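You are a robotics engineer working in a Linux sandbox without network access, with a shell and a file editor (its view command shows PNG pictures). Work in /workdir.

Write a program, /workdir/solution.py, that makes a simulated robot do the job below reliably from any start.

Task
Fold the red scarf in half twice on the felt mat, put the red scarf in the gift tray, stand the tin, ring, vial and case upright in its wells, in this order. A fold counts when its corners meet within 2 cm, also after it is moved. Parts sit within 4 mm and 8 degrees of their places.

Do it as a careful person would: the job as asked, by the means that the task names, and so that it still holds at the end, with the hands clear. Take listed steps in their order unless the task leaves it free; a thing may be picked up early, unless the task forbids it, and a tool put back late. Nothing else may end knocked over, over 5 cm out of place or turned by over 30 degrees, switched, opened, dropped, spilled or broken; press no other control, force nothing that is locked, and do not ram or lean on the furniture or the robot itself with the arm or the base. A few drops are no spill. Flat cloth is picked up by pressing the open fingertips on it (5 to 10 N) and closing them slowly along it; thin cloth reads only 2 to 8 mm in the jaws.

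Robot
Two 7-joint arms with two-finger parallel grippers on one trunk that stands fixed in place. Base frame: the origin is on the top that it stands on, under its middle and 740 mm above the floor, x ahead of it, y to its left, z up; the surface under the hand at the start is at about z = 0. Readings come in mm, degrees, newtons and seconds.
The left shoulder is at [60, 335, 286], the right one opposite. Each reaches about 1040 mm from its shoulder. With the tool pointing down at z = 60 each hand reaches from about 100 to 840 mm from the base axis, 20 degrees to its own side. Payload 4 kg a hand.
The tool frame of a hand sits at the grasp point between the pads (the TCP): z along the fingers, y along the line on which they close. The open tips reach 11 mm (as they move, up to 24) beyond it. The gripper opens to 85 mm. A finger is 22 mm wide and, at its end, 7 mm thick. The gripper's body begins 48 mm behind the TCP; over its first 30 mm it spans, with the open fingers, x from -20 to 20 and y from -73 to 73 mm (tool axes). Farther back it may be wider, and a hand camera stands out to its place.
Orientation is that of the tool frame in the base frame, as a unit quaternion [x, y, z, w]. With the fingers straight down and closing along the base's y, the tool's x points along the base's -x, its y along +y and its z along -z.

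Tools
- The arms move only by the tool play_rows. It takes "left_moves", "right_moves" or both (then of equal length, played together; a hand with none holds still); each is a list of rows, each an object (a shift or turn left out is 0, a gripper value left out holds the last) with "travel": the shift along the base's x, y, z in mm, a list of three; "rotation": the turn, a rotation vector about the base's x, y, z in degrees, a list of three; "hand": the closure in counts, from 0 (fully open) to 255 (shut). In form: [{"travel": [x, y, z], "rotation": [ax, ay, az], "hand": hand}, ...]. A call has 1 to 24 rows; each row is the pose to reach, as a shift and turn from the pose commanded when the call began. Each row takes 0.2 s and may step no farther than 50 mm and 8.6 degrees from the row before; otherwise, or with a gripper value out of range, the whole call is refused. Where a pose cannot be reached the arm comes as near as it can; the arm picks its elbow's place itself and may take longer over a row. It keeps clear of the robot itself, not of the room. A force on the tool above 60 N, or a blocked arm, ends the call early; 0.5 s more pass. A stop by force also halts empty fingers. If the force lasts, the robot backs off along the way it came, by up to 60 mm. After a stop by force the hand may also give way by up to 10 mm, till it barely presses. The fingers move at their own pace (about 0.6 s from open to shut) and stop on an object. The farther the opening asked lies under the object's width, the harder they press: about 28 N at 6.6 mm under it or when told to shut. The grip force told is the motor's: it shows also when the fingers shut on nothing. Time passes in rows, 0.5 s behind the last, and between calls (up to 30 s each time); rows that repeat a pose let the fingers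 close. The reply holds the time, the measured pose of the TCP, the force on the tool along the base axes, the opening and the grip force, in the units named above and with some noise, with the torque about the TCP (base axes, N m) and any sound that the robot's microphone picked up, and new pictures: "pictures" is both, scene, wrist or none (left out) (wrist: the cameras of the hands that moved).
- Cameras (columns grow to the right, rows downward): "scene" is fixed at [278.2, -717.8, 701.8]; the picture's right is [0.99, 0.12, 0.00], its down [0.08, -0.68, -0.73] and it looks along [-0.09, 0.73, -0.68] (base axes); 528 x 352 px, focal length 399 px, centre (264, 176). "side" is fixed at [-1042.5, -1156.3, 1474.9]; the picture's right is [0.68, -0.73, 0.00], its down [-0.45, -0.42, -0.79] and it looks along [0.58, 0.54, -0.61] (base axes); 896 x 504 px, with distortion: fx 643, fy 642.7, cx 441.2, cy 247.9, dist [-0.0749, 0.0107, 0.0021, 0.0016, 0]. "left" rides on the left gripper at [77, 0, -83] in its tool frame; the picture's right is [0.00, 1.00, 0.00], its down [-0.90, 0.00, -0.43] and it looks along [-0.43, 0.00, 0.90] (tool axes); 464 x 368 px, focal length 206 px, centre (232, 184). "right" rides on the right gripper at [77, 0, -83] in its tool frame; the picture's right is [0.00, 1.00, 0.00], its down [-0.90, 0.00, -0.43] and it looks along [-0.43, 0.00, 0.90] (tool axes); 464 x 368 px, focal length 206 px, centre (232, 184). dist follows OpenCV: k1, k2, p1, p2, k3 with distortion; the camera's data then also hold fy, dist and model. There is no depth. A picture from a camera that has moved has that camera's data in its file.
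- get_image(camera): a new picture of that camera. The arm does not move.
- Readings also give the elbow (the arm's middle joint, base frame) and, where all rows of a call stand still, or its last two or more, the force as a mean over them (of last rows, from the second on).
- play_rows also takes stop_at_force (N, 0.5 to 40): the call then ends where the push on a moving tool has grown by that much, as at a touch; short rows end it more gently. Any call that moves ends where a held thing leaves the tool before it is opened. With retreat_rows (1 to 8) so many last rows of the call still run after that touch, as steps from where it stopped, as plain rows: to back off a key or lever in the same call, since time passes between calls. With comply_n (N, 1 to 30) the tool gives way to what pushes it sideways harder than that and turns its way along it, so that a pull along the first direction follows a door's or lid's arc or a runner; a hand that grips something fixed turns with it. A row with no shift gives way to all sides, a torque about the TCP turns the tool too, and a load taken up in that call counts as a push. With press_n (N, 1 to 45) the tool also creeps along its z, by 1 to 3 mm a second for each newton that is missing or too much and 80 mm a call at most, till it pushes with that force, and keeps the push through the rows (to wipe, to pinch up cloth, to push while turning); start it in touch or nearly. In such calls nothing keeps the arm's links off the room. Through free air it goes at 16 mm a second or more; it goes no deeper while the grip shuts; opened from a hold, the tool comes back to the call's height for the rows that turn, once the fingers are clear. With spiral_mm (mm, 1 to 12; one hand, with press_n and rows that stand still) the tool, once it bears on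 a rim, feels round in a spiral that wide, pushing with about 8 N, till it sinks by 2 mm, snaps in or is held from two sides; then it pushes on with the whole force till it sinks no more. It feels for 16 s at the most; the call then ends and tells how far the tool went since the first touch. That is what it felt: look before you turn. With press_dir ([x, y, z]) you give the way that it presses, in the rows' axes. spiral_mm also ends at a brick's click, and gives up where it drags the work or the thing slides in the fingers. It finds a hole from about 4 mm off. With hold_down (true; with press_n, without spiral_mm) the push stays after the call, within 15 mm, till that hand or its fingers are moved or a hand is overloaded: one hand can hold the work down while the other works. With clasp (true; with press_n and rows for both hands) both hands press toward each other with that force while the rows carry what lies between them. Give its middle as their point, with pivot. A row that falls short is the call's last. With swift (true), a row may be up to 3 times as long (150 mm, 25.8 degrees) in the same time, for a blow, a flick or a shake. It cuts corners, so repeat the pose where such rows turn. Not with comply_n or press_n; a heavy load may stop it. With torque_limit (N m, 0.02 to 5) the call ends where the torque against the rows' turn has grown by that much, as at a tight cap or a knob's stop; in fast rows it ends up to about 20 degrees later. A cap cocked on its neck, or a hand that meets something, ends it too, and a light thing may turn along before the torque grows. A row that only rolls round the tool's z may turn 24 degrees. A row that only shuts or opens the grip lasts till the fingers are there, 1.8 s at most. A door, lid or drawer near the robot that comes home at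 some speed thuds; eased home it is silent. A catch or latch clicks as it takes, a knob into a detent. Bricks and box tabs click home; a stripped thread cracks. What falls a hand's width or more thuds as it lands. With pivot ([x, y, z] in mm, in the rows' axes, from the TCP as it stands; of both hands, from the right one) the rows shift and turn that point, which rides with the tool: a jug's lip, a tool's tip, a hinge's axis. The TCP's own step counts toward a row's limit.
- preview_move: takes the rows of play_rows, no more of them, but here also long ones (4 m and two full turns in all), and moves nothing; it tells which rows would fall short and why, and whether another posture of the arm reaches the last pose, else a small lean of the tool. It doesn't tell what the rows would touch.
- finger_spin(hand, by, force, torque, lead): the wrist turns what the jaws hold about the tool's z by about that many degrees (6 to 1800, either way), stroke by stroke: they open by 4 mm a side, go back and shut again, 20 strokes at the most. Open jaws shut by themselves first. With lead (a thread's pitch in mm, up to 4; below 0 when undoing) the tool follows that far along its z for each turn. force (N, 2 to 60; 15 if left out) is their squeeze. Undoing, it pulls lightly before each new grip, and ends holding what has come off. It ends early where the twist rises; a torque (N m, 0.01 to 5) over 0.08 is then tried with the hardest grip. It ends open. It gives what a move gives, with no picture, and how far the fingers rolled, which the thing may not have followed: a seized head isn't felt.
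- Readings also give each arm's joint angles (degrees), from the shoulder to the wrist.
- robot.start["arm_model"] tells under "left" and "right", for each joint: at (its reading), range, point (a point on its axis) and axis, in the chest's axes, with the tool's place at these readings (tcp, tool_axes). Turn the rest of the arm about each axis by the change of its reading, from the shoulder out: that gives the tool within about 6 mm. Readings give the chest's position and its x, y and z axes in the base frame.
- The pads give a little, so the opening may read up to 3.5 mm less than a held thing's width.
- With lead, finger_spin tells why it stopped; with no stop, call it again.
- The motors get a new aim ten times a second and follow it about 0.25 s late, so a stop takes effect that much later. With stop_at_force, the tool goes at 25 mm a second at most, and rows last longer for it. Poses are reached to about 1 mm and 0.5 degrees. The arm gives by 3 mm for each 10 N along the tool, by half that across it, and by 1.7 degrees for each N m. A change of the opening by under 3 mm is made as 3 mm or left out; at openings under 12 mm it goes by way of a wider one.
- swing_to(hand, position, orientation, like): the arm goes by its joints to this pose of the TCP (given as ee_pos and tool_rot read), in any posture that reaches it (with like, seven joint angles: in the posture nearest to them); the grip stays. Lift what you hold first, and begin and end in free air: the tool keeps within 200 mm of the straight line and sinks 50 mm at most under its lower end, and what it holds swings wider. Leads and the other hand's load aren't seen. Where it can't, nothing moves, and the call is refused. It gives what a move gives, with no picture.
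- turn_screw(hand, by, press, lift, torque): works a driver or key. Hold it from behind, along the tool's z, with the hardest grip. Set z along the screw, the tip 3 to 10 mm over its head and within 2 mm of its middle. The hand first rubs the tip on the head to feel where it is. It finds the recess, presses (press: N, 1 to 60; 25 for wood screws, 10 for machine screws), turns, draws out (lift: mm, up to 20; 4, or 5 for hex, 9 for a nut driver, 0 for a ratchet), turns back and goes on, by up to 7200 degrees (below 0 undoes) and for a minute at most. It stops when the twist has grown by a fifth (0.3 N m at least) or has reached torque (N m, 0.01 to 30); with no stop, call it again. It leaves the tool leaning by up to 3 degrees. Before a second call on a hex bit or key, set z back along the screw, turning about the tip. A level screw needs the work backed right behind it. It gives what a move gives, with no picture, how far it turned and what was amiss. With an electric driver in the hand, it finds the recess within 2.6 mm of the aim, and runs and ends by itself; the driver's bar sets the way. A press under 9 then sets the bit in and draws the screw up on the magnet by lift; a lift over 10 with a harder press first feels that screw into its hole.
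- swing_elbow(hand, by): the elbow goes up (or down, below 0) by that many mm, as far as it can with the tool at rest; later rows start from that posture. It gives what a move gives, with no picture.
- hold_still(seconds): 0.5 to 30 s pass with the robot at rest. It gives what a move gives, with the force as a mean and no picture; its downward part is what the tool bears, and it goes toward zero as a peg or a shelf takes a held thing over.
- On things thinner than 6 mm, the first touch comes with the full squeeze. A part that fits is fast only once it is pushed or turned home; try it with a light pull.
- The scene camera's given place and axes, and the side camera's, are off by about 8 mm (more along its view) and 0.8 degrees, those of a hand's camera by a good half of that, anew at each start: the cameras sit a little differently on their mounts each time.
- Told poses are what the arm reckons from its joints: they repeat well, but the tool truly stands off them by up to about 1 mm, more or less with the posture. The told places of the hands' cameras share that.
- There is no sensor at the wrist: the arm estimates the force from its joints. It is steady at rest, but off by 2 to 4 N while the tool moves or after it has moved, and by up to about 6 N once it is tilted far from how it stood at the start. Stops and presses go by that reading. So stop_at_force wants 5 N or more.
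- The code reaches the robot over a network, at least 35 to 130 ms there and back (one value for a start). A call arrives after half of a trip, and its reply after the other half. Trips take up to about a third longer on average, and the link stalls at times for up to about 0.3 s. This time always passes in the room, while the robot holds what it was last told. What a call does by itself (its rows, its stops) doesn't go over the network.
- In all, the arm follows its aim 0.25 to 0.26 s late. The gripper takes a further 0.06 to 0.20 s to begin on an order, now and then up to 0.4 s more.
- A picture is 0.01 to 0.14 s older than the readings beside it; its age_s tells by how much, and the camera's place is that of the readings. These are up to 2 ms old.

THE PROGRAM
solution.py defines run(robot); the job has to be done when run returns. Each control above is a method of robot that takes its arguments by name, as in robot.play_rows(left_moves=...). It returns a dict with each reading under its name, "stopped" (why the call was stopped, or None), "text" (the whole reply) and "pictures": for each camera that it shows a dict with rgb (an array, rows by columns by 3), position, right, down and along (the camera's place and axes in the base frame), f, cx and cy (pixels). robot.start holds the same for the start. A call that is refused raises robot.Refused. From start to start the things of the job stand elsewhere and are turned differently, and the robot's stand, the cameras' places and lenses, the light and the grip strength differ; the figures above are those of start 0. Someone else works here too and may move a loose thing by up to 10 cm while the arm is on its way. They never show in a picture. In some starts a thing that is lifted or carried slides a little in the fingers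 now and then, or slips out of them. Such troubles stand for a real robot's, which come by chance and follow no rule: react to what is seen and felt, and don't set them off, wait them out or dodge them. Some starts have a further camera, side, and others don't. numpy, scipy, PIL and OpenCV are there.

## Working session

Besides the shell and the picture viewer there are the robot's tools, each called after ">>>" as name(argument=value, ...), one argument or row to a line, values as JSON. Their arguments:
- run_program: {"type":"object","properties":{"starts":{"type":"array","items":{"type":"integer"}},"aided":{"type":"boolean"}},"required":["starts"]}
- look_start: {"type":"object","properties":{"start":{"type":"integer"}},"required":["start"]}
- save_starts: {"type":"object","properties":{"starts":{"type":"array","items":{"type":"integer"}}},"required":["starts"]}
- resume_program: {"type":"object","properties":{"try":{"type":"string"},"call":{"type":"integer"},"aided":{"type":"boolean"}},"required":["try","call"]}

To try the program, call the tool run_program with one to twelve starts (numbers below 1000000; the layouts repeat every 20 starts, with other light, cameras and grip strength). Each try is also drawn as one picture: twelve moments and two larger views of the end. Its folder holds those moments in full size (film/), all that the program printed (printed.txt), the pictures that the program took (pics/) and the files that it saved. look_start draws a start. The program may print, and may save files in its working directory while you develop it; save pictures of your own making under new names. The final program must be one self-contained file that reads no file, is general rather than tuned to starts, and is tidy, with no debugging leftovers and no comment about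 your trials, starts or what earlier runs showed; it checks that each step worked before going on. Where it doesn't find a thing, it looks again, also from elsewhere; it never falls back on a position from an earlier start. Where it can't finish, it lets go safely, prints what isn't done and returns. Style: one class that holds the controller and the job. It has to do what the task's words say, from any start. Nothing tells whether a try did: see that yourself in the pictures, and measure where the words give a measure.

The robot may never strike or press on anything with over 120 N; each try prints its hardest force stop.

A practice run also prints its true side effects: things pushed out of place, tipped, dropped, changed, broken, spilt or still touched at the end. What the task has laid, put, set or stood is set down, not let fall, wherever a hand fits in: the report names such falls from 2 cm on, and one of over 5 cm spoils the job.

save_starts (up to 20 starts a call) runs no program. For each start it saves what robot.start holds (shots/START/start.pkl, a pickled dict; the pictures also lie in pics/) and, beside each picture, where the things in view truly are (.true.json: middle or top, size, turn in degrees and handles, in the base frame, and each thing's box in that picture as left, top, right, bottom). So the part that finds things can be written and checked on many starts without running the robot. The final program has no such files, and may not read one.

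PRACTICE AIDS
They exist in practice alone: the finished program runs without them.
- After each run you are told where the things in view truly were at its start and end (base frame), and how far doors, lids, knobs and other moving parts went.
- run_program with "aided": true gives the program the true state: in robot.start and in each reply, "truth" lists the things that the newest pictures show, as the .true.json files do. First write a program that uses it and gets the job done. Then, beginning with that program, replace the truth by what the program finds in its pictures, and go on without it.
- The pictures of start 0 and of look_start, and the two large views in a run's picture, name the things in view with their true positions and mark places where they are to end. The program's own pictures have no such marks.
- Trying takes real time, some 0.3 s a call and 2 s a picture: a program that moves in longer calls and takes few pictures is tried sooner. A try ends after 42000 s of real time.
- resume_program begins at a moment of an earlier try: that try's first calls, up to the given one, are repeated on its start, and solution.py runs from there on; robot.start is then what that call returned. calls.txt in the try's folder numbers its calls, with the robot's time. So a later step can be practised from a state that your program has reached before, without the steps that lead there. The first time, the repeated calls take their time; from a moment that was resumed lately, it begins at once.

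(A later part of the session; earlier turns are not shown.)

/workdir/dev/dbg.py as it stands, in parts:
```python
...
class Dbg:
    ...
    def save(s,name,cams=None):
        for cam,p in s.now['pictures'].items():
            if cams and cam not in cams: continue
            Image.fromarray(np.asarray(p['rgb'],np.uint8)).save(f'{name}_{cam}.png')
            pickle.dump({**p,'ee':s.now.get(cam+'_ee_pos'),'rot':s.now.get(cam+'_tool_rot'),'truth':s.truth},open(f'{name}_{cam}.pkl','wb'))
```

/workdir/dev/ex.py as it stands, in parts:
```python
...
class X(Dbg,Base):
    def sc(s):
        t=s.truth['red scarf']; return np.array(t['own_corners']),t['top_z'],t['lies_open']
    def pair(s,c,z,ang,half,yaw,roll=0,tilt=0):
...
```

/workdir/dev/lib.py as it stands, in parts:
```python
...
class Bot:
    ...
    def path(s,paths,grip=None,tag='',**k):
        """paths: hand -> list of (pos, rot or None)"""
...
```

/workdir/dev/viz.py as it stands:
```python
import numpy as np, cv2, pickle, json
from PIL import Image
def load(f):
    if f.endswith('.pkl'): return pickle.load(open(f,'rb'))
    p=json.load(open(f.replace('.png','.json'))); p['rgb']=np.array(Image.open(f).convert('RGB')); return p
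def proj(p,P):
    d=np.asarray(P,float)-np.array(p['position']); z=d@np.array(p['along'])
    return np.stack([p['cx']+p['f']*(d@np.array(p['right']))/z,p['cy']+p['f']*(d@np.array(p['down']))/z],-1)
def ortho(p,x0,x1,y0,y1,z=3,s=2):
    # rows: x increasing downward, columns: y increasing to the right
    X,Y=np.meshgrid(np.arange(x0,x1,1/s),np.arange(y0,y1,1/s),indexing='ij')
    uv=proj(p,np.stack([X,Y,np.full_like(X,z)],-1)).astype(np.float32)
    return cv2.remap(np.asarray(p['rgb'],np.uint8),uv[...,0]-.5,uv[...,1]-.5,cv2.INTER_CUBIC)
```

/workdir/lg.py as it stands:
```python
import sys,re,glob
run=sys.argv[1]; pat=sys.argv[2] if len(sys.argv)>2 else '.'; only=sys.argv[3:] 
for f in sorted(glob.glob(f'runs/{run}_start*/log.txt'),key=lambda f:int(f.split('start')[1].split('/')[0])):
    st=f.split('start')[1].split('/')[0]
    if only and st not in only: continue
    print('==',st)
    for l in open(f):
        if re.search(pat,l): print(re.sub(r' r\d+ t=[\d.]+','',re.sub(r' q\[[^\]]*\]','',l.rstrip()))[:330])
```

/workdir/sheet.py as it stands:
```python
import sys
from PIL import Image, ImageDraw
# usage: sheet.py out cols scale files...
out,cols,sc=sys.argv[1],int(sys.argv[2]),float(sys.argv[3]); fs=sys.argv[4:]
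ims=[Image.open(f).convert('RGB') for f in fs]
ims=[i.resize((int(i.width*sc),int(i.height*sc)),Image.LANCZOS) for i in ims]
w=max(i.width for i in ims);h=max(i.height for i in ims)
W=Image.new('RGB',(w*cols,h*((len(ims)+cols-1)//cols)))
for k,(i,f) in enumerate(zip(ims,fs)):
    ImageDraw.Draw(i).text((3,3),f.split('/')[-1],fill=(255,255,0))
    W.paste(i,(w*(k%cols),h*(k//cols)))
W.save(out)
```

>>> run_program(
  starts=[0,20,40,60,80,100,120,140,160,180,200,220],
  aided=true,
)

```text
start 0: the program ran to its end; ended at 88 s after 29 calls; force stops 0; side effects: none; picture: runs/019_start0/film.png
truly, at the start (base frame, mm): red scarf middle [400.0, 353.0, 3.0], its own corners [[220.0, 533.0, 3.0], [220.0, 173.0, 3.0], [580.0, 173.0, 3.0], [580.0, 533.0, 3.0]], 100% lying open; felt mat top [460.0, 373.0, 3.0], turned 90.0 degrees; gift tray top [292.0, -37.0, 4.0], turned 90.0 degrees; hair pin tin middle [81.0, -224.0, 13.0], turned -163.0 degrees; wooden scarf ring middle [187.0, -309.0, 13.0], turned 4.0 degrees; glitter vial middle [101.0, -143.0, 21.0], turned -26.0 degrees; brooch case middle [392.0, -306.0, 15.0], turned -133.0 degrees; small wicker basket middle [504.0, -78.0, 20.0], turned -91.0 degrees; gift tray middle [292.0, -77.0, 15.0], turned -90.0 degrees; bare hair stick middle [232.0, -446.0, 22.0], turned -90.0 degrees
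truly, at the end (base frame, mm): red scarf middle [497.0, 269.0, 8.0], its own corners [[417.0, 198.0, 18.0], [412.0, 204.0, 9.0], [406.0, 182.0, 22.0], [426.0, 187.0, 10.0]], 23% lying open; felt mat top [460.0, 373.0, 3.0], turned 90.0 degrees; gift tray top [292.0, -37.0, 4.0], turned 90.0 degrees; hair pin tin middle [81.0, -224.0, 13.0], turned -163.0 degrees; wooden scarf ring middle [187.0, -309.0, 13.0], turned 4.0 degrees; glitter vial middle [101.0, -143.0, 21.0], turned -26.0 degrees; brooch case middle [392.0, -306.0, 15.0], turned -133.0 degrees; small wicker basket middle [504.0, -78.0, 20.0], turned -91.0 degrees; gift tray middle [292.0, -77.0, 15.0], turned -90.0 degrees

start 20: the program ran to its end; ended at 121 s after 45 calls; force stops 0; side effects: none; picture: runs/019_start20/film.png
truly, at the start (base frame, mm): red scarf middle [400.0, 353.0, 3.0], its own corners [[220.0, 533.0, 3.0], [220.0, 173.0, 3.0], [580.0, 173.0, 3.0], [580.0, 533.0, 3.0]], 100% lying open; felt mat top [460.0, 373.0, 3.0], turned 90.0 degrees; gift tray top [292.0, -38.0, 4.0], turned 90.0 degrees; hair pin tin middle [81.0, -224.0, 13.0], turned -163.0 degrees; wooden scarf ring middle [187.0, -309.0, 13.0], turned 4.0 degrees; glitter vial middle [101.0, -143.0, 21.0], turned -26.0 degrees; brooch case middle [392.0, -306.0, 15.0], turned -133.0 degrees; small wicker basket middle [504.0, -79.0, 20.0], turned -91.0 degrees; gift tray middle [292.0, -78.0, 15.0], turned -90.0 degrees; hair stick pattern card middle [619.0, -645.0, 133.0], turned -90.0 degrees; bare hair stick middle [232.0, -447.0, 22.0], turned -90.0 degrees; bare hair stick middle [232.0, -485.0, 22.0], turned -90.0 degrees
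truly, at the end (base frame, mm): red scarf middle [452.0, 319.0, 13.0], its own corners [[337.0, 343.0, 3.0], [379.0, 286.0, 14.0], [396.0, 231.0, 3.0], [391.0, 303.0, 3.0]], 26% lying open; felt mat top [460.0, 373.0, 3.0], turned 90.0 degrees; gift tray top [292.0, -38.0, 4.0], turned 90.0 degrees; hair pin tin middle [81.0, -224.0, 13.0], turned -163.0 degrees; wooden scarf ring middle [187.0, -309.0, 13.0], turned 4.0 degrees; glitter vial middle [101.0, -143.0, 21.0], turned -26.0 degrees; brooch case middle [392.0, -306.0, 15.0], turned -133.0 degrees; small wicker basket middle [504.0, -79.0, 20.0], turned -91.0 degrees; gift tray middle [292.0, -78.0, 15.0], turned -90.0 degrees

start 40: the program ran to its end; ended at 91 s after 29 calls; force stops 0; side effects: none; picture: runs/019_start40/film.png
truly, at the start (base frame, mm): red scarf middle [400.0, 353.0, 3.0], its own corners [[220.0, 533.0, 3.0], [220.0, 173.0, 3.0], [580.0, 173.0, 3.0], [580.0, 533.0, 3.0]], 100% lying open; felt mat top [460.0, 373.0, 3.0], turned 90.0 degrees; gift tray top [292.0, -37.0, 4.0], turned 90.0 degrees; hair pin tin middle [81.0, -224.0, 13.0], turned -163.0 degrees; wooden scarf ring middle [187.0, -309.0, 13.0], turned 4.0 degrees; glitter vial middle [101.0, -143.0, 21.0], turned -26.0 degrees; brooch case middle [392.0, -306.0, 15.0], turned -133.0 degrees; small wicker basket middle [504.0, -78.0, 20.0], turned -91.0 degrees; gift tray middle [292.0, -77.0, 15.0], turned -90.0 degrees
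truly, at the end (base frame, mm): red scarf middle [464.0, 305.0, 13.0], its own corners [[375.0, 359.0, 3.0], [353.0, 367.0, 26.0], [400.0, 173.0, 3.0], [410.0, 186.0, 4.0]], 30% lying open; felt mat top [460.0, 373.0, 3.0], turned 90.0 degrees; gift tray top [292.0, -37.0, 4.0], turned 90.0 degrees; hair pin tin middle [81.0, -224.0, 13.0], turned -163.0 degrees; wooden scarf ring middle [187.0, -309.0, 13.0], turned 4.0 degrees; glitter vial middle [101.0, -143.0, 21.0], turned -26.0 degrees; brooch case middle [392.0, -306.0, 15.0], turned -133.0 degrees; small wicker basket middle [504.0, -78.0, 20.0], turned -91.0 degrees; gift tray middle [292.0, -77.0, 15.0], turned -90.0 degrees

start 60: the program ran to its end; ended at 84 s after 28 calls; force stops 0; side effects: none; picture: runs/019_start60/film.png
truly, at the start (base frame, mm): red scarf middle [400.0, 353.0, 3.0], its own corners [[220.0, 533.0, 3.0], [220.0, 173.0, 3.0], [580.0, 173.0, 3.0], [580.0, 533.0, 3.0]], 100% lying open; felt mat top [460.0, 373.0, 3.0], turned 90.0 degrees; gift tray top [292.0, -38.0, 4.0], turned 90.0 degrees; hair pin tin middle [81.0, -224.0, 13.0], turned -163.0 degrees; wooden scarf ring middle [187.0, -309.0, 13.0], turned 4.0 degrees; glitter vial middle [101.0, -143.0, 21.0], turned -26.0 degrees; brooch case middle [392.0, -306.0, 15.0], turned -133.0 degrees; small wicker basket middle [504.0, -79.0, 20.0], turned -91.0 degrees; gift tray middle [292.0, -78.0, 15.0], turned -90.0 degrees; hair stick pattern card middle [619.0, -645.0, 133.0], turned -90.0 degrees; bare hair stick middle [232.0, -447.0, 22.0], turned -90.0 degrees; bare hair stick middle [232.0, -485.0, 22.0], turned -90.0 degrees; stick rest middle [210.0, -485.0, 11.0], turned -90.0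 degrees
truly, at the end (base frame, mm): red scarf middle [485.0, 268.0, 9.0], its own corners [[390.0, 198.0, 3.0], [407.0, 201.0, 6.0], [412.0, 164.0, 3.0], [418.0, 185.0, 5.0]], 24% lying open; felt mat top [460.0, 373.0, 3.0], turned 90.0 degrees; gift tray top [292.0, -38.0, 4.0], turned 90.0 degrees; hair pin tin middle [81.0, -224.0, 13.0], turned -163.0 degrees; wooden scarf ring middle [187.0, -309.0, 13.0], turned 4.0 degrees; glitter vial middle [101.0, -143.0, 21.0], turned -26.0 degrees; brooch case middle [392.0, -306.0, 15.0], turned -133.0 degrees; small wicker basket middle [504.0, -79.0, 20.0], turned -91.0 degrees; gift tray middle [292.0, -78.0, 15.0], turned -90.0 degrees

start 80: the program ran to its end; ended at 88 s after 28 calls; force stops 0; side effects: none; picture: runs/019_start80/film.png
truly, at the start (base frame, mm): red scarf middle [400.0, 353.0, 3.0], its own corners [[220.0, 533.0, 3.0], [220.0, 173.0, 3.0], [580.0, 173.0, 3.0], [580.0, 533.0, 3.0]], 100% lying open; felt mat top [460.0, 373.0, 3.0], turned 90.0 degrees; gift tray top [292.0, -37.0, 4.0], turned 90.0 degrees; hair pin tin middle [81.0, -224.0, 13.0], turned -163.0 degrees; wooden scarf ring middle [187.0, -309.0, 13.0], turned 4.0 degrees; glitter vial middle [101.0, -143.0, 21.0], turned -26.0 degrees; brooch case middle [392.0, -306.0, 15.0], turned -133.0 degrees; small wicker basket middle [504.0, -78.0, 20.0], turned -91.0 degrees; gift tray middle [292.0, -77.0, 15.0], turned -90.0 degrees; bare hair stick middle [232.0, -446.0, 22.0], turned -90.0 degrees
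truly, at the end (base frame, mm): red scarf middle [499.0, 264.0, 11.0], its own corners [[409.0, 195.0, 3.0], [427.0, 197.0, 4.0], [417.0, 165.0, 4.0], [437.0, 184.0, 4.0]], 21% lying open; felt mat top [460.0, 373.0, 3.0], turned 90.0 degrees; gift tray top [292.0, -37.0, 4.0], turned 90.0 degrees; hair pin tin middle [81.0, -224.0, 13.0], turned -163.0 degrees; wooden scarf ring middle [187.0, -309.0, 13.0], turned 4.0 degrees; glitter vial middle [101.0, -143.0, 21.0], turned -26.0 degrees; brooch case middle [392.0, -306.0, 15.0], turned -133.0 degrees; small wicker basket middle [504.0, -78.0, 20.0], turned -91.0 degrees; gift tray middle [292.0, -77.0, 15.0], turned -90.0 degrees

start 100: the program ran to its end; ended at 84 s after 28 calls; force stops 0; side effects: none; picture: runs/019_start100/film.png
truly, at the start (base frame, mm): red scarf middle [400.0, 353.0, 3.0], its own corners [[220.0, 533.0, 3.0], [220.0, 173.0, 3.0], [580.0, 173.0, 3.0], [580.0, 533.0, 3.0]], 100% lying open; felt mat top [460.0, 373.0, 3.0], turned 90.0 degrees; gift tray top [292.0, -37.0, 4.0], turned 90.0 degrees; hair pin tin middle [81.0, -224.0, 13.0], turned -163.0 degrees; wooden scarf ring middle [187.0, -309.0, 13.0], turned 4.0 degrees; glitter vial middle [101.0, -143.0, 21.0], turned -26.0 degrees; brooch case middle [392.0, -306.0, 15.0], turned -133.0 degrees; small wicker basket middle [504.0, -78.0, 20.0], turned -91.0 degrees; gift tray middle [292.0, -77.0, 15.0], turned -90.0 degrees
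truly, at the end (base frame, mm): red scarf middle [489.0, 261.0, 11.0], its own corners [[418.0, 185.0, 3.0], [411.0, 197.0, 11.0], [417.0, 168.0, 9.0], [426.0, 174.0, 3.0]], 22% lying open; felt mat top [460.0, 373.0, 3.0], turned 90.0 degrees; gift tray top [292.0, -37.0, 4.0], turned 90.0 degrees; hair pin tin middle [81.0, -224.0, 13.0], turned -163.0 degrees; wooden scarf ring middle [187.0, -309.0, 13.0], turned 4.0 degrees; glitter vial middle [101.0, -143.0, 21.0], turned -26.0 degrees; brooch case middle [392.0, -306.0, 15.0], turned -133.0 degrees; small wicker basket middle [504.0, -78.0, 20.0], turned -91.0 degrees; gift tray middle [292.0, -77.0, 15.0], turned -90.0 degrees

start 120: the program ran to its end; ended at 84 s after 30 calls; force stops 0; side effects: none; picture: runs/019_start120/film.png
truly, at the start (base frame, mm): red scarf middle [400.0, 353.0, 3.0], its own corners [[220.0, 533.0, 3.0], [220.0, 173.0, 3.0], [580.0, 173.0, 3.0], [580.0, 533.0, 3.0]], 100% lying open; felt mat top [460.0, 373.0, 3.0], turned 90.0 degrees; gift tray top [292.0, -37.0, 4.0], turned 90.0 degrees; hair pin tin middle [81.0, -224.0, 13.0], turned -163.0 degrees; wooden scarf ring middle [187.0, -309.0, 13.0], turned 4.0 degrees; glitter vial middle [101.0, -143.0, 21.0], turned -26.0 degrees; brooch case middle [392.0, -306.0, 15.0], turned -133.0 degrees; small wicker basket middle [504.0, -78.0, 20.0], turned -91.0 degrees; gift tray middle [292.0, -77.0, 15.0], turned -90.0 degrees; bare hair stick middle [232.0, -446.0, 22.0], turned -90.0 degrees
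truly, at the end (base frame, mm): red scarf middle [470.0, 310.0, 14.0], its own corners [[407.0, 395.0, 12.0], [378.0, 404.0, 32.0], [408.0, 173.0, 3.0], [420.0, 183.0, 3.0]], 28% lying open; felt mat top [460.0, 373.0, 3.0], turned 90.0 degrees; gift tray top [292.0, -37.0, 4.0], turned 90.0 degrees; hair pin tin middle [81.0, -224.0, 13.0], turned -163.0 degrees; wooden scarf ring middle [187.0, -309.0, 13.0], turned 4.0 degrees; glitter vial middle [101.0, -143.0, 21.0], turned -26.0 degrees; brooch case middle [392.0, -306.0, 15.0], turned -133.0 degrees; small wicker basket middle [504.0, -78.0, 20.0], turned -91.0 degrees; gift tray middle [292.0, -77.0, 15.0], turned -90.0 degrees

start 140: the program ran to its end; ended at 91 s after 29 calls; force stops 0; side effects: none; picture: runs/019_start140/film.png
truly, at the start (base frame, mm): red scarf middle [400.0, 353.0, 3.0], its own corners [[220.0, 533.0, 3.0], [220.0, 173.0, 3.0], [580.0, 173.0, 3.0], [580.0, 533.0, 3.0]], 100% lying open; felt mat top [460.0, 373.0, 3.0], turned 90.0 degrees; gift tray top [292.0, -37.0, 4.0], turned 90.0 degrees; hair pin tin middle [81.0, -224.0, 13.0], turned -163.0 degrees; wooden scarf ring middle [187.0, -309.0, 13.0], turned 4.0 degrees; glitter vial middle [101.0, -143.0, 21.0], turned -26.0 degrees; brooch case middle [392.0, -306.0, 15.0], turned -133.0 degrees; small wicker basket middle [504.0, -78.0, 20.0], turned -91.0 degrees; gift tray middle [292.0, -77.0, 15.0], turned -90.0 degrees; bare hair stick middle [232.0, -446.0, 22.0], turned -90.0 degrees
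truly, at the end (base frame, mm): red scarf middle [469.0, 312.0, 14.0], its own corners [[380.0, 358.0, 17.0], [402.0, 443.0, 4.0], [401.0, 179.0, 3.0], [426.0, 180.0, 3.0]], 29% lying open; felt mat top [460.0, 373.0, 3.0], turned 90.0 degrees; gift tray top [292.0, -37.0, 4.0], turned 90.0 degrees; hair pin tin middle [81.0, -224.0, 13.0], turned -163.0 degrees; wooden scarf ring middle [187.0, -309.0, 13.0], turned 4.0 degrees; glitter vial middle [101.0, -143.0, 21.0], turned -26.0 degrees; brooch case middle [392.0, -306.0, 15.0], turned -133.0 degrees; small wicker basket middle [504.0, -78.0, 20.0], turned -91.0 degrees; gift tray middle [292.0, -77.0, 15.0], turned -90.0 degrees

start 160: the program ran to its end; ended at 89 s after 29 calls; force stops 0; side effects: none; picture: runs/019_start160/film.png
truly, at the start (base frame, mm): red scarf middle [400.0, 353.0, 3.0], its own corners [[220.0, 533.0, 3.0], [220.0, 173.0, 3.0], [580.0, 173.0, 3.0], [580.0, 533.0, 3.0]], 100% lying open; felt mat top [460.0, 373.0, 3.0], turned 90.0 degrees; gift tray top [292.0, -37.0, 4.0], turned 90.0 degrees; hair pin tin middle [81.0, -224.0, 13.0], turned -163.0 degrees; wooden scarf ring middle [187.0, -309.0, 13.0], turned 4.0 degrees; glitter vial middle [101.0, -143.0, 21.0], turned -26.0 degrees; brooch case middle [392.0, -306.0, 15.0], turned -133.0 degrees; small wicker basket middle [504.0, -78.0, 20.0], turned -91.0 degrees; gift tray middle [292.0, -77.0, 15.0], turned -90.0 degrees
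truly, at the end (base frame, mm): red scarf middle [467.0, 308.0, 14.0], its own corners [[387.0, 369.0, 7.0], [368.0, 386.0, 30.0], [400.0, 179.0, 3.0], [406.0, 191.0, 3.0]], 28% lying open; felt mat top [460.0, 373.0, 3.0], turned 90.0 degrees; gift tray top [292.0, -37.0, 4.0], turned 90.0 degrees; hair pin tin middle [81.0, -224.0, 13.0], turned -163.0 degrees; wooden scarf ring middle [187.0, -309.0, 13.0], turned 4.0 degrees; glitter vial middle [101.0, -143.0, 21.0], turned -26.0 degrees; brooch case middle [392.0, -306.0, 15.0], turned -133.0 degrees; small wicker basket middle [504.0, -78.0, 20.0], turned -91.0 degrees; gift tray middle [292.0, -77.0, 15.0], turned -90.0 degrees

start 180: the program ran to its end; ended at 83 s after 28 calls; force stops 0; side effects: none; picture: runs/019_start180/film.png
truly, at the start (base frame, mm): red scarf middle [400.0, 353.0, 3.0], its own corners [[220.0, 533.0, 3.0], [220.0, 173.0, 3.0], [580.0, 173.0, 3.0], [580.0, 533.0, 3.0]], 100% lying open; felt mat top [460.0, 373.0, 3.0], turned 90.0 degrees; gift tray top [292.0, -38.0, 4.0], turned 90.0 degrees; hair pin tin middle [81.0, -224.0, 13.0], turned -163.0 degrees; wooden scarf ring middle [187.0, -309.0, 13.0], turned 4.0 degrees; glitter vial middle [101.0, -143.0, 21.0], turned -26.0 degrees; brooch case middle [392.0, -306.0, 15.0], turned -133.0 degrees; small wicker basket middle [504.0, -79.0, 20.0], turned -91.0 degrees; gift tray middle [292.0, -78.0, 15.0], turned -90.0 degrees
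truly, at the end (base frame, mm): red scarf middle [498.0, 265.0, 9.0], its own corners [[420.0, 183.0, 3.0], [419.0, 205.0, 3.0], [415.0, 168.0, 3.0], [445.0, 201.0, 3.0]], 22% lying open; felt mat top [460.0, 373.0, 3.0], turned 90.0 degrees; gift tray top [292.0, -38.0, 4.0], turned 90.0 degrees; hair pin tin middle [81.0, -224.0, 13.0], turned -163.0 degrees; wooden scarf ring middle [187.0, -309.0, 13.0], turned 4.0 degrees; glitter vial middle [101.0, -143.0, 21.0], turned -26.0 degrees; brooch case middle [392.0, -306.0, 15.0], turned -133.0 degrees; small wicker basket middle [504.0, -79.0, 20.0], turned -91.0 degrees; gift tray middle [292.0, -78.0, 15.0], turned -90.0 degrees

start 200: the program ran to its end; ended at 83 s after 28 calls; force stops 0; side effects: none; picture: runs/019_start200/film.png
truly, at the start (base frame, mm): red scarf middle [400.0, 353.0, 3.0], its own corners [[220.0, 533.0, 3.0], [220.0, 173.0, 3.0], [580.0, 173.0, 3.0], [580.0, 533.0, 3.0]], 100% lying open; felt mat top [460.0, 373.0, 3.0], turned 90.0 degrees; gift tray top [292.0, -37.0, 4.0], turned 90.0 degrees; hair pin tin middle [81.0, -224.0, 13.0], turned -163.0 degrees; wooden scarf ring middle [187.0, -309.0, 13.0], turned 4.0 degrees; glitter vial middle [101.0, -143.0, 21.0], turned -26.0 degrees; brooch case middle [392.0, -306.0, 15.0], turned -133.0 degrees; small wicker basket middle [504.0, -78.0, 20.0], turned -91.0 degrees; gift tray middle [292.0, -77.0, 15.0], turned -90.0 degrees
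truly, at the end (base frame, mm): red scarf middle [247.0, 307.0, 15.0], its own corners [[298.0, 208.0, 13.0], [282.0, 244.0, 11.0], [289.0, 211.0, 3.0], [300.0, 208.0, 22.0]], 20% lying open; felt mat top [460.0, 373.0, 3.0], turned 90.0 degrees; gift tray top [292.0, -37.0, 4.0], turned 90.0 degrees; hair pin tin middle [81.0, -224.0, 13.0], turned -163.0 degrees; wooden scarf ring middle [187.0, -309.0, 13.0], turned 4.0 degrees; glitter vial middle [101.0, -143.0, 21.0], turned -26.0 degrees; brooch case middle [392.0, -306.0, 15.0], turned -133.0 degrees; small wicker basket middle [504.0, -78.0, 20.0], turned -91.0 degrees; gift tray middle [292.0, -77.0, 15.0], turned -90.0 degrees

start 220: the program ran to its end; ended at 80 s after 28 calls; force stops 0; side effects: none; picture: runs/019_start220/film.png
truly, at the start (base frame, mm): red scarf middle [400.0, 353.0, 3.0], its own corners [[220.0, 533.0, 3.0], [220.0, 173.0, 3.0], [580.0, 173.0, 3.0], [580.0, 533.0, 3.0]], 100% lying open; felt mat top [460.0, 373.0, 3.0], turned 90.0 degrees; gift tray top [292.0, -37.0, 4.0], turned 90.0 degrees; hair pin tin middle [81.0, -224.0, 13.0], turned -163.0 degrees; wooden scarf ring middle [187.0, -309.0, 13.0], turned 4.0 degrees; glitter vial middle [101.0, -143.0, 21.0], turned -26.0 degrees; brooch case middle [392.0, -306.0, 15.0], turned -133.0 degrees; small wicker basket middle [504.0, -78.0, 20.0], turned -91.0 degrees; gift tray middle [292.0, -77.0, 15.0], turned -90.0 degrees
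truly, at the end (base frame, mm): red scarf middle [488.0, 264.0, 9.0], its own corners [[388.0, 193.0, 3.0], [419.0, 170.0, 5.0], [423.0, 160.0, 3.0], [429.0, 171.0, 3.0]], 23% lying open; felt mat top [460.0, 373.0, 3.0], turned 90.0 degrees; gift tray top [292.0, -37.0, 4.0], turned 90.0 degrees; hair pin tin middle [81.0, -224.0, 13.0], turned -163.0 degrees; wooden scarf ring middle [187.0, -309.0, 13.0], turned 4.0 degrees; glitter vial middle [101.0, -143.0, 21.0], turned -26.0 degrees; brooch case middle [392.0, -306.0, 15.0], turned -133.0 degrees; small wicker basket middle [504.0, -78.0, 20.0], turned -91.0 degrees; gift tray middle [292.0, -77.0, 15.0], turned -90.0 degrees
```

```bash
cd /workdir && python3 lg.py 019 '^(PAR|P |R (fold1|outline|b2|lift2|fold2))'
```

```text
== 0
PAR 3 30 36 20
P f1 w 33 F 42 {'left': [(2.0, 18)], 'right': [(2.0, 18)]}
R fold1 [4,4] [18,24] top 16 op 0.49 W 22.0 22.0
R outline [10,-161,-157,11]
P f2a w 45 F 15 {'left': [(2.4, 29)]}
R b2 [[159,5],[-146,17],[-153,-16],[139,-5]] z [3,3,3,4] max 313 top 45 op 0.42 W 2.4 2.4
R lift2 [[7,6],[-3,10],[-17,-22],[14,6]] z [46,62,51,58] max 42 top 220 op 0.08 W 2.4 2.4
R fold2 [[2,5],[-3,11],[-9,-11],[11,-6]] z [18,9,22,10] max 26 top 38 op 0.23 W 26.4 26.4
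== 20
PAR 3 60 36 20
P f1 w 33 F 42 {'left': [(1.6, 18)], 'right': [(0.0, 18), (0.4, 20), (2.0, 29)]}
R fold1 [4,4] [5,13] top 25 op 0.46 W 21.6 22.0
R outline [-128,-151,6,9]
P f2a w 45 F 15 {'left': [(1.6, 38)]}
R b2 [[179,-6],[-170,16],[-171,3],[163,-13]] z [3,3,3,3] max 350 top 37 op 0.41 W 1.6 0.0
R lift2 [[174,-2],[-168,14],[-161,-2],[155,-10]] z [3,3,3,4] max 342 top 56 op 0.39 W 1.6 0.0
R fold2 [[-39,52],[3,-5],[20,-60],[15,12]] z [3,14,3,3] max 127 top 30 op 0.26 W 25.6 26.0
== 40
PAR 3 90 36 20
P f1 w 33 F 42 {'left': [(2.0, 25)], 'right': [(2.0, 25)]}
R fold1 [4,3] [18,22] top 19 op 0.49 W 22.0 22.0
R outline [8,-159,-156,10]
P f2a w 45 F 15 {'left': [(2.0, 27)]}
R b2 [[161,6],[-152,16],[-156,-21],[148,0]] z [3,3,3,4] max 318 top 47 op 0.42 W 2.0 2.0
R lift2 [[150,15],[-132,28],[-120,-24],[103,-19]] z [3,3,3,3] max 282 top 105 op 0.38 W 2.0 2.0
R fold2 [[-10,88],[-32,96],[16,-98],[26,-85]] z [3,26,3,4] max 201 top 69 op 0.3 W 26.0 26.0
== 60
PAR 3 30 55 9
P f1 w 33 F 42 {'left': [(2.1, 22)], 'right': [(2.1, 22)]}
R fold1 [1,-1] [17,21] top 20 op 0.5 W 22.1 22.1
R outline [13,-155,-161,8]
P f2a w 45 F 15 {'left': [(2.1, 25)]}
R b2 [[158,9],[-152,13],[-145,-24],[138,1]] z [3,3,3,4] max 310 top 43 op 0.42 W 2.1 2.1
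R lift2 [[10,4],[-2,14],[-12,-17],[4,-1]] z [33,53,59,55] max 40 top 222 op 0.07 W 2.1 2.1
R fold2 [[-17,11],[0,14],[5,-23],[11,-2]] z [3,6,3,5] max 40 top 39 op 0.24 W 26.0 26.0
== 80
PAR 3 60 55 9
P f1 w 33 F 42 {'left': [(2.0, 19)], 'right': [(1.5, 19)]}
R fold1 [6,2] [19,20] top 17 op 0.48 W 22.0 21.6
R outline [5,-160,-157,8]
P f2a w 45 F 15 {'left': [(2.0, 31)]}
R b2 [[155,10],[-137,8],[-151,-14],[133,-3]] z [3,3,3,3] max 307 top 73 op 0.36 W 2.0 2.0
R lift2 [[21,4],[0,12],[-50,-18],[30,3]] z [53,71,73,73] max 83 top 227 op 0.08 W 2.0 2.0
R fold2 [[-14,10],[4,12],[-6,-20],[14,-1]] z [3,4,4,4] max 34 top 41 op 0.21 W 26.0 26.0
== 100
PAR 3 90 55 9
P f1 w 33 F 42 {'left': [(1.9, 26)], 'right': [(1.9, 26)]}
R fold1 [3,2] [19,21] top 20 op 0.5 W 22.1 22.1
R outline [12,-155,-157,11]
P f2a w 45 F 15 {'left': [(1.9, 41)]}
R b2 [[157,0],[-149,16],[-143,-8],[134,-8]] z [3,3,3,4] max 306 top 53 op 0.36 W 1.9 1.9
R lift2 [[20,-1],[-15,15],[-23,-9],[18,-6]] z [39,62,72,64] max 55 top 229 op 0.08 W 1.9 1.9
R fold2 [[0,4],[-7,16],[-1,-13],[8,-7]] z [3,11,9,3] max 30 top 45 op 0.22 W 25.9 25.9
== 120
PAR 6 30 36 20
P f1 w 33 F 42 {'left': [(1.5, 18)], 'right': [(1.5, 18)]}
R fold1 [12,10] [14,-5] top 25 op 0.49 W 21.6 21.6
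R outline [7,-152,-146,12]
P f2a w 45 F 15 {'left': [(2.1, 32)]}
R b2 [[166,9],[-155,-4],[-157,-4],[147,-2]] z [3,3,3,3] max 323 top 43 op 0.41 W 2.1 2.1
R lift2 [[40,81],[-50,88],[-4,-84],[14,-86]] z [3,3,50,53] max 192 top 216 op 0.11 W 2.1 2.1
R fold2 [[4,106],[-25,115],[5,-116],[17,-106]] z [12,32,3,3] max 235 top 67 op 0.28 W 26.1 26.1
== 140
PAR 6 60 36 20
P f1 w 33 F 42 {'left': [(2.1, 18)], 'right': [(2.1, 18)]}
R fold1 [6,-1] [22,18] top 16 op 0.49 W 21.9 21.9
R outline [-152,-160,1,12]
P f2a w 45 F 15 {'left': [(2.1, 24)]}
R b2 [[159,-13],[-148,16],[-159,3],[147,-7]] z [3,3,4,4] max 318 top 72 op 0.36 W 1.5 2.1
R lift2 [[54,59],[-35,100],[-20,-75],[0,-84]] z [3,4,49,58] max 195 top 217 op 0.14 W 1.5 2.1
R fold2 [[-22,68],[0,153],[-1,-111],[24,-110]] z [17,4,3,3] max 264 top 41 op 0.29 W 25.5 26.1
== 160
PAR 6 90 36 20
P f1 w 33 F 42 {'left': [(2.0, 18)], 'right': [(2.0, 18)]}
R fold1 [7,7] [6,9] top 25 op 0.48 W 22.1 22.1
R outline [9,-157,-158,9]
P f2a w 45 F 15 {'left': [(1.7, 31)]}
R b2 [[170,4],[-163,5],[-157,-4],[150,-6]] z [3,3,3,3] max 333 top 56 op 0.38 W 1.7 2.0
R lift2 [[48,74],[-37,64],[-10,-76],[-2,-63]] z [3,3,52,46] max 168 top 217 op 0.12 W 1.7 2.0
R fold2 [[-3,88],[-22,105],[10,-102],[16,-90]] z [7,30,3,3] max 211 top 57 op 0.28 W 25.7 26.1
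== 180
PAR 6 30 55 9
P f1 w 33 F 42 {'left': [(2.2, 22)], 'right': [(2.5, 22)]}
R fold1 [8,0] [24,14] top 14 op 0.49 W 22.0 22.0
R outline [8,-152,-155,10]
P f2a w 45 F 15 {'left': [(2.5, 30)]}
R b2 [[146,6],[-138,9],[-142,-21],[134,5]] z [3,3,10,5] max 289 top 45 op 0.38 W 2.5 2.2
R lift2 [[-4,-4],[-1,17],[-28,-15],[34,2]] z [59,66,63,66] max 64 top 230 op 0.07 W 2.5 2.2
R fold2 [[-5,-6],[-6,16],[-10,-21],[20,12]] z [3,3,3,3] max 45 top 27 op 0.22 W 26.3 25.9
== 200
PAR 6 60 55 9
P f1 w 33 F 42 {'left': [(1.7, 22)], 'right': [(2.0, 22)]}
R fold1 [5,2] [21,24] top 30 op 0.49 W 21.6 22.1
R outline [9,-155,-148,9]
P f2a w 45 F 15 {'left': [(2.5, 36)]}
R b2 [[146,6],[-137,14],[-140,-22],[131,2]] z [3,3,3,4] max 287 top 62 op 0.37 W 2.5 2.0
R lift2 [[142,4],[-132,16],[-136,-20],[128,0]] z [3,3,3,4] max 279 top 73 op 0.36 W 2.5 2.0
R fold2 [[6,-10],[-10,26],[-3,-7],[8,-10]] z [13,11,3,22] max 42 top 59 op 0.2 W 26.3 26.0
== 220
PAR 6 90 55 9
P f1 w 33 F 42 {'left': [(1.6, 20)], 'right': [(1.6, 20)]}
R fold1 [5,5] [5,8] top 19 op 0.49 W 21.6 21.6
R outline [4,-158,-154,15]
P f2a w 45 F 15 {'left': [(2.0, 35)]}
R b2 [[162,22],[-149,4],[-138,-20],[126,-4]] z [3,4,3,3] max 312 top 54 op 0.38 W 2.0 2.0
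R lift2 [[19,16],[-14,2],[-26,-16],[21,-2]] z [30,60,73,66] max 70 top 228 op 0.07 W 2.0 2.0
R fold2 [[-27,20],[4,-4],[8,-14],[14,-2]] z [3,5,3,3] max 48 top 37 op 0.23 W 26.0 26.0
```

```bash
cd /workdir && python3 sheet.py /tmp/s.png 4 0.85 runs/019_start{0,60,100,220}/f1_right.png runs/019_start{0,60,100,220}/seed_right.png runs/019_start{0,60,100,220}/f2_right.png; python3 lg.py 019 ' (lift|turn|lay|open|sweep) ' 60 200| cut -c1-260
```

```text
== 60
[8 lift ] l[399,510,226] F[-1,0,-1] w2.1 g11 r[400,190,223] F[-1,0,0] w2.1 g11 S[[401,532,37],[397,173,34],[397,169,38],[416,528,40]] top214 op0.08
[9 turn ] l[600,58,229] F[0,0,-1] w2.1 g12 r[281,58,230] F[0,1,0] w2.1 g11 S[[620,43,42],[264,83,45],[257,65,46],[614,24,47]] top217 op0.1
[10 lay ] l[598,338,36] F[1,0,1] w2.1 g11 r[281,338,36] F[0,0,-1] w2.1 g11 S[[615,176,3],[271,204,3],[254,183,3],[614,178,4]] top24 op0.49
[11 open ] l[599,338,37] F[1,0,1] w22.1 g0 r[281,338,36] F[0,0,-1] w22.1 g0 S[[615,177,3],[271,204,3],[254,183,3],[614,178,4]] top20 op0.5
[12 sweep ] l[599,258,159] F[-2,0,1] w22.1 g0 r[281,259,159] F[-1,1,-1] w22.1 g0 S[[615,177,3],[271,204,3],[254,183,3],[614,178,4]] top20 op0.5
[24 lift ] l[439,328,230] F[-2,-1,2] w2.1 g5 r[437,210,221] F[0,1,0] w2.1 g31 S[[455,199,33],[444,209,53],[433,178,59],[450,194,55]] top222 op0.07
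[25 lift ] l[268,329,230] F[-1,0,-1] w2.1 g5 r[269,211,231] F[-1,2,0] w2.1 g31 S[[258,191,41],[248,201,62],[235,168,77],[258,187,66]] top231 op0.08
[27 open ] l[549,328,40] F[0,0,1] w26.0 g0 r[548,212,40] F[0,0,0] w26.0 g0 S[[390,198,3],[407,201,6],[412,163,3],[418,185,5]] top40 op0.24
== 200
[8 lift ] l[399,511,227] F[-1,-2,-1] w1.7 g43 r[401,190,223] F[0,1,0] w2.0 g10 S[[400,535,44],[381,176,41],[387,170,42],[425,526,45]] top216 op0.08
[9 turn ] l[600,59,230] F[-2,0,0] w1.7 g43 r[281,58,230] F[0,2,0] w2.0 g10 S[[622,44,48],[265,82,52],[257,62,48],[616,34,52]] top219 op0.09
[10 lay ] l[598,338,35] F[-1,-1,-1] w1.7 g43 r[281,338,36] F[0,1,0] w2.0 g10 S[[623,190,3],[278,206,3],[258,183,3],[618,187,4]] top24 op0.47
[11 open ] l[599,338,36] F[0,-1,-1] w21.6 g0 r[281,338,35] F[0,1,0] w22.1 g0 S[[621,190,3],[277,207,3],[256,183,3],[616,188,4]] top30 op0.49
[12 sweep ] l[599,258,161] F[0,0,0] w21.6 g0 r[281,258,161] F[0,0,0] w22.1 g0 S[[621,190,3],[277,207,3],[256,183,3],[616,188,4]] top30 op0.49
[24 lift ] l[443,313,83] F[-3,0,7] w2.5 g9 r[442,217,48] F[0,-1,-7] w2.0 g42 S[[587,197,3],[313,208,3],[309,172,3],[573,193,4]] top73 op0.36 left hand out of reach, approached as far as the arm can: row 1 (row 1: the arm would meet the other arm; short by 9.0 
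[25 lift ] l[275,325,239] F[-2,-2,5] w2.5 g9 r[275,216,211] F[0,1,-5] w2.0 g42 S[[286,212,49],[284,234,63],[281,198,52],[311,213,60]] top226 op0.08 the left wrist leant on something, up to 41 N hardest press of base, trunk or arm so far: 35 N stops so far: 1 s
[27 open ] l[277,325,241] F[0,0,0] w26.3 g0 r[280,218,210] F[0,1,-1] w26.0 g0 S[[295,209,12],[281,245,12],[289,212,5],[310,211,20]] top59 op0.2 hardest press of base, trunk or arm so far: 35 N stops so far: 1Traceback (most recent call last):
  File "/workdir/sheet.py", line 5, in <module>
    ims=[Image.open(f).convert('RGB') for f in fs]
         ~~~~~~~~~~^^^
    fp = builtins.open(filename, "rb")
FileNotFoundError: [Errno 2] No such file or directory: 'runs/019_start0/seed_right.png'
```

View /tmp/s.png

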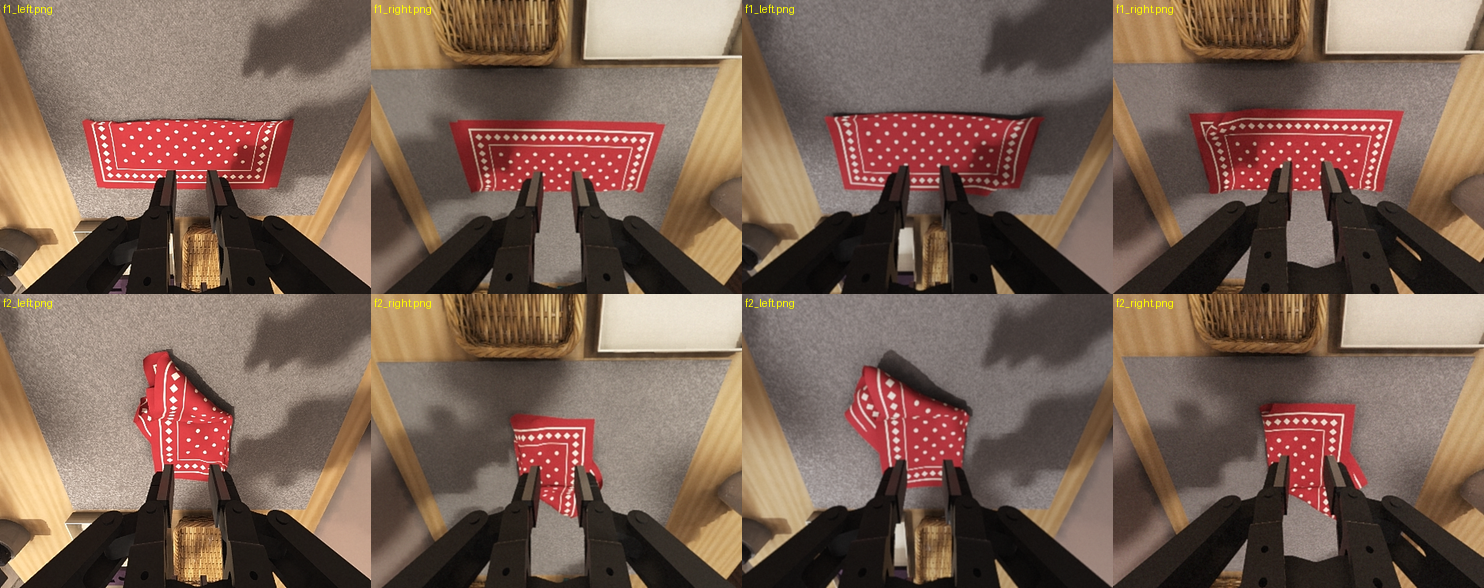

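```bash
cd /workdir && python3 - <<'EOF'
import sys; sys.path.insert(0,'dev')
from viz import *
rows=[]
for nm,box in (('f1',(150,360,230,650)),('f2',(140,380,350,600))):
    r=[]
    for s in ((0,60,220) if nm=='f1' else (0,60,80,100,220)):
        p=load(f'runs/019_start{s}/{nm}_right.pkl'); y0,y1,x0,x1=box
        im=ortho(p,x0,x1,y0,y1,s=1.2)
        for i,c in enumerate(p['truth']['red scarf']['own_corners']):
            q=(int((c[1]-y0)*1.2),int((c[0]-x0)*1.2)); cv2.circle(im,q,2,(0,255,0),-1); cv2.putText(im,str(i),q,0,.4,(0,255,255))
        r.append(np.rot90(im))
    r=np.hstack(r); rows.append(np.pad(r,((0,0),(0,1520-r.shape[1]),(0,0))))
Image.fromarray(np.vstack(rows)).save('/tmp/s.png')
EOF
```

```text
(no output)
```

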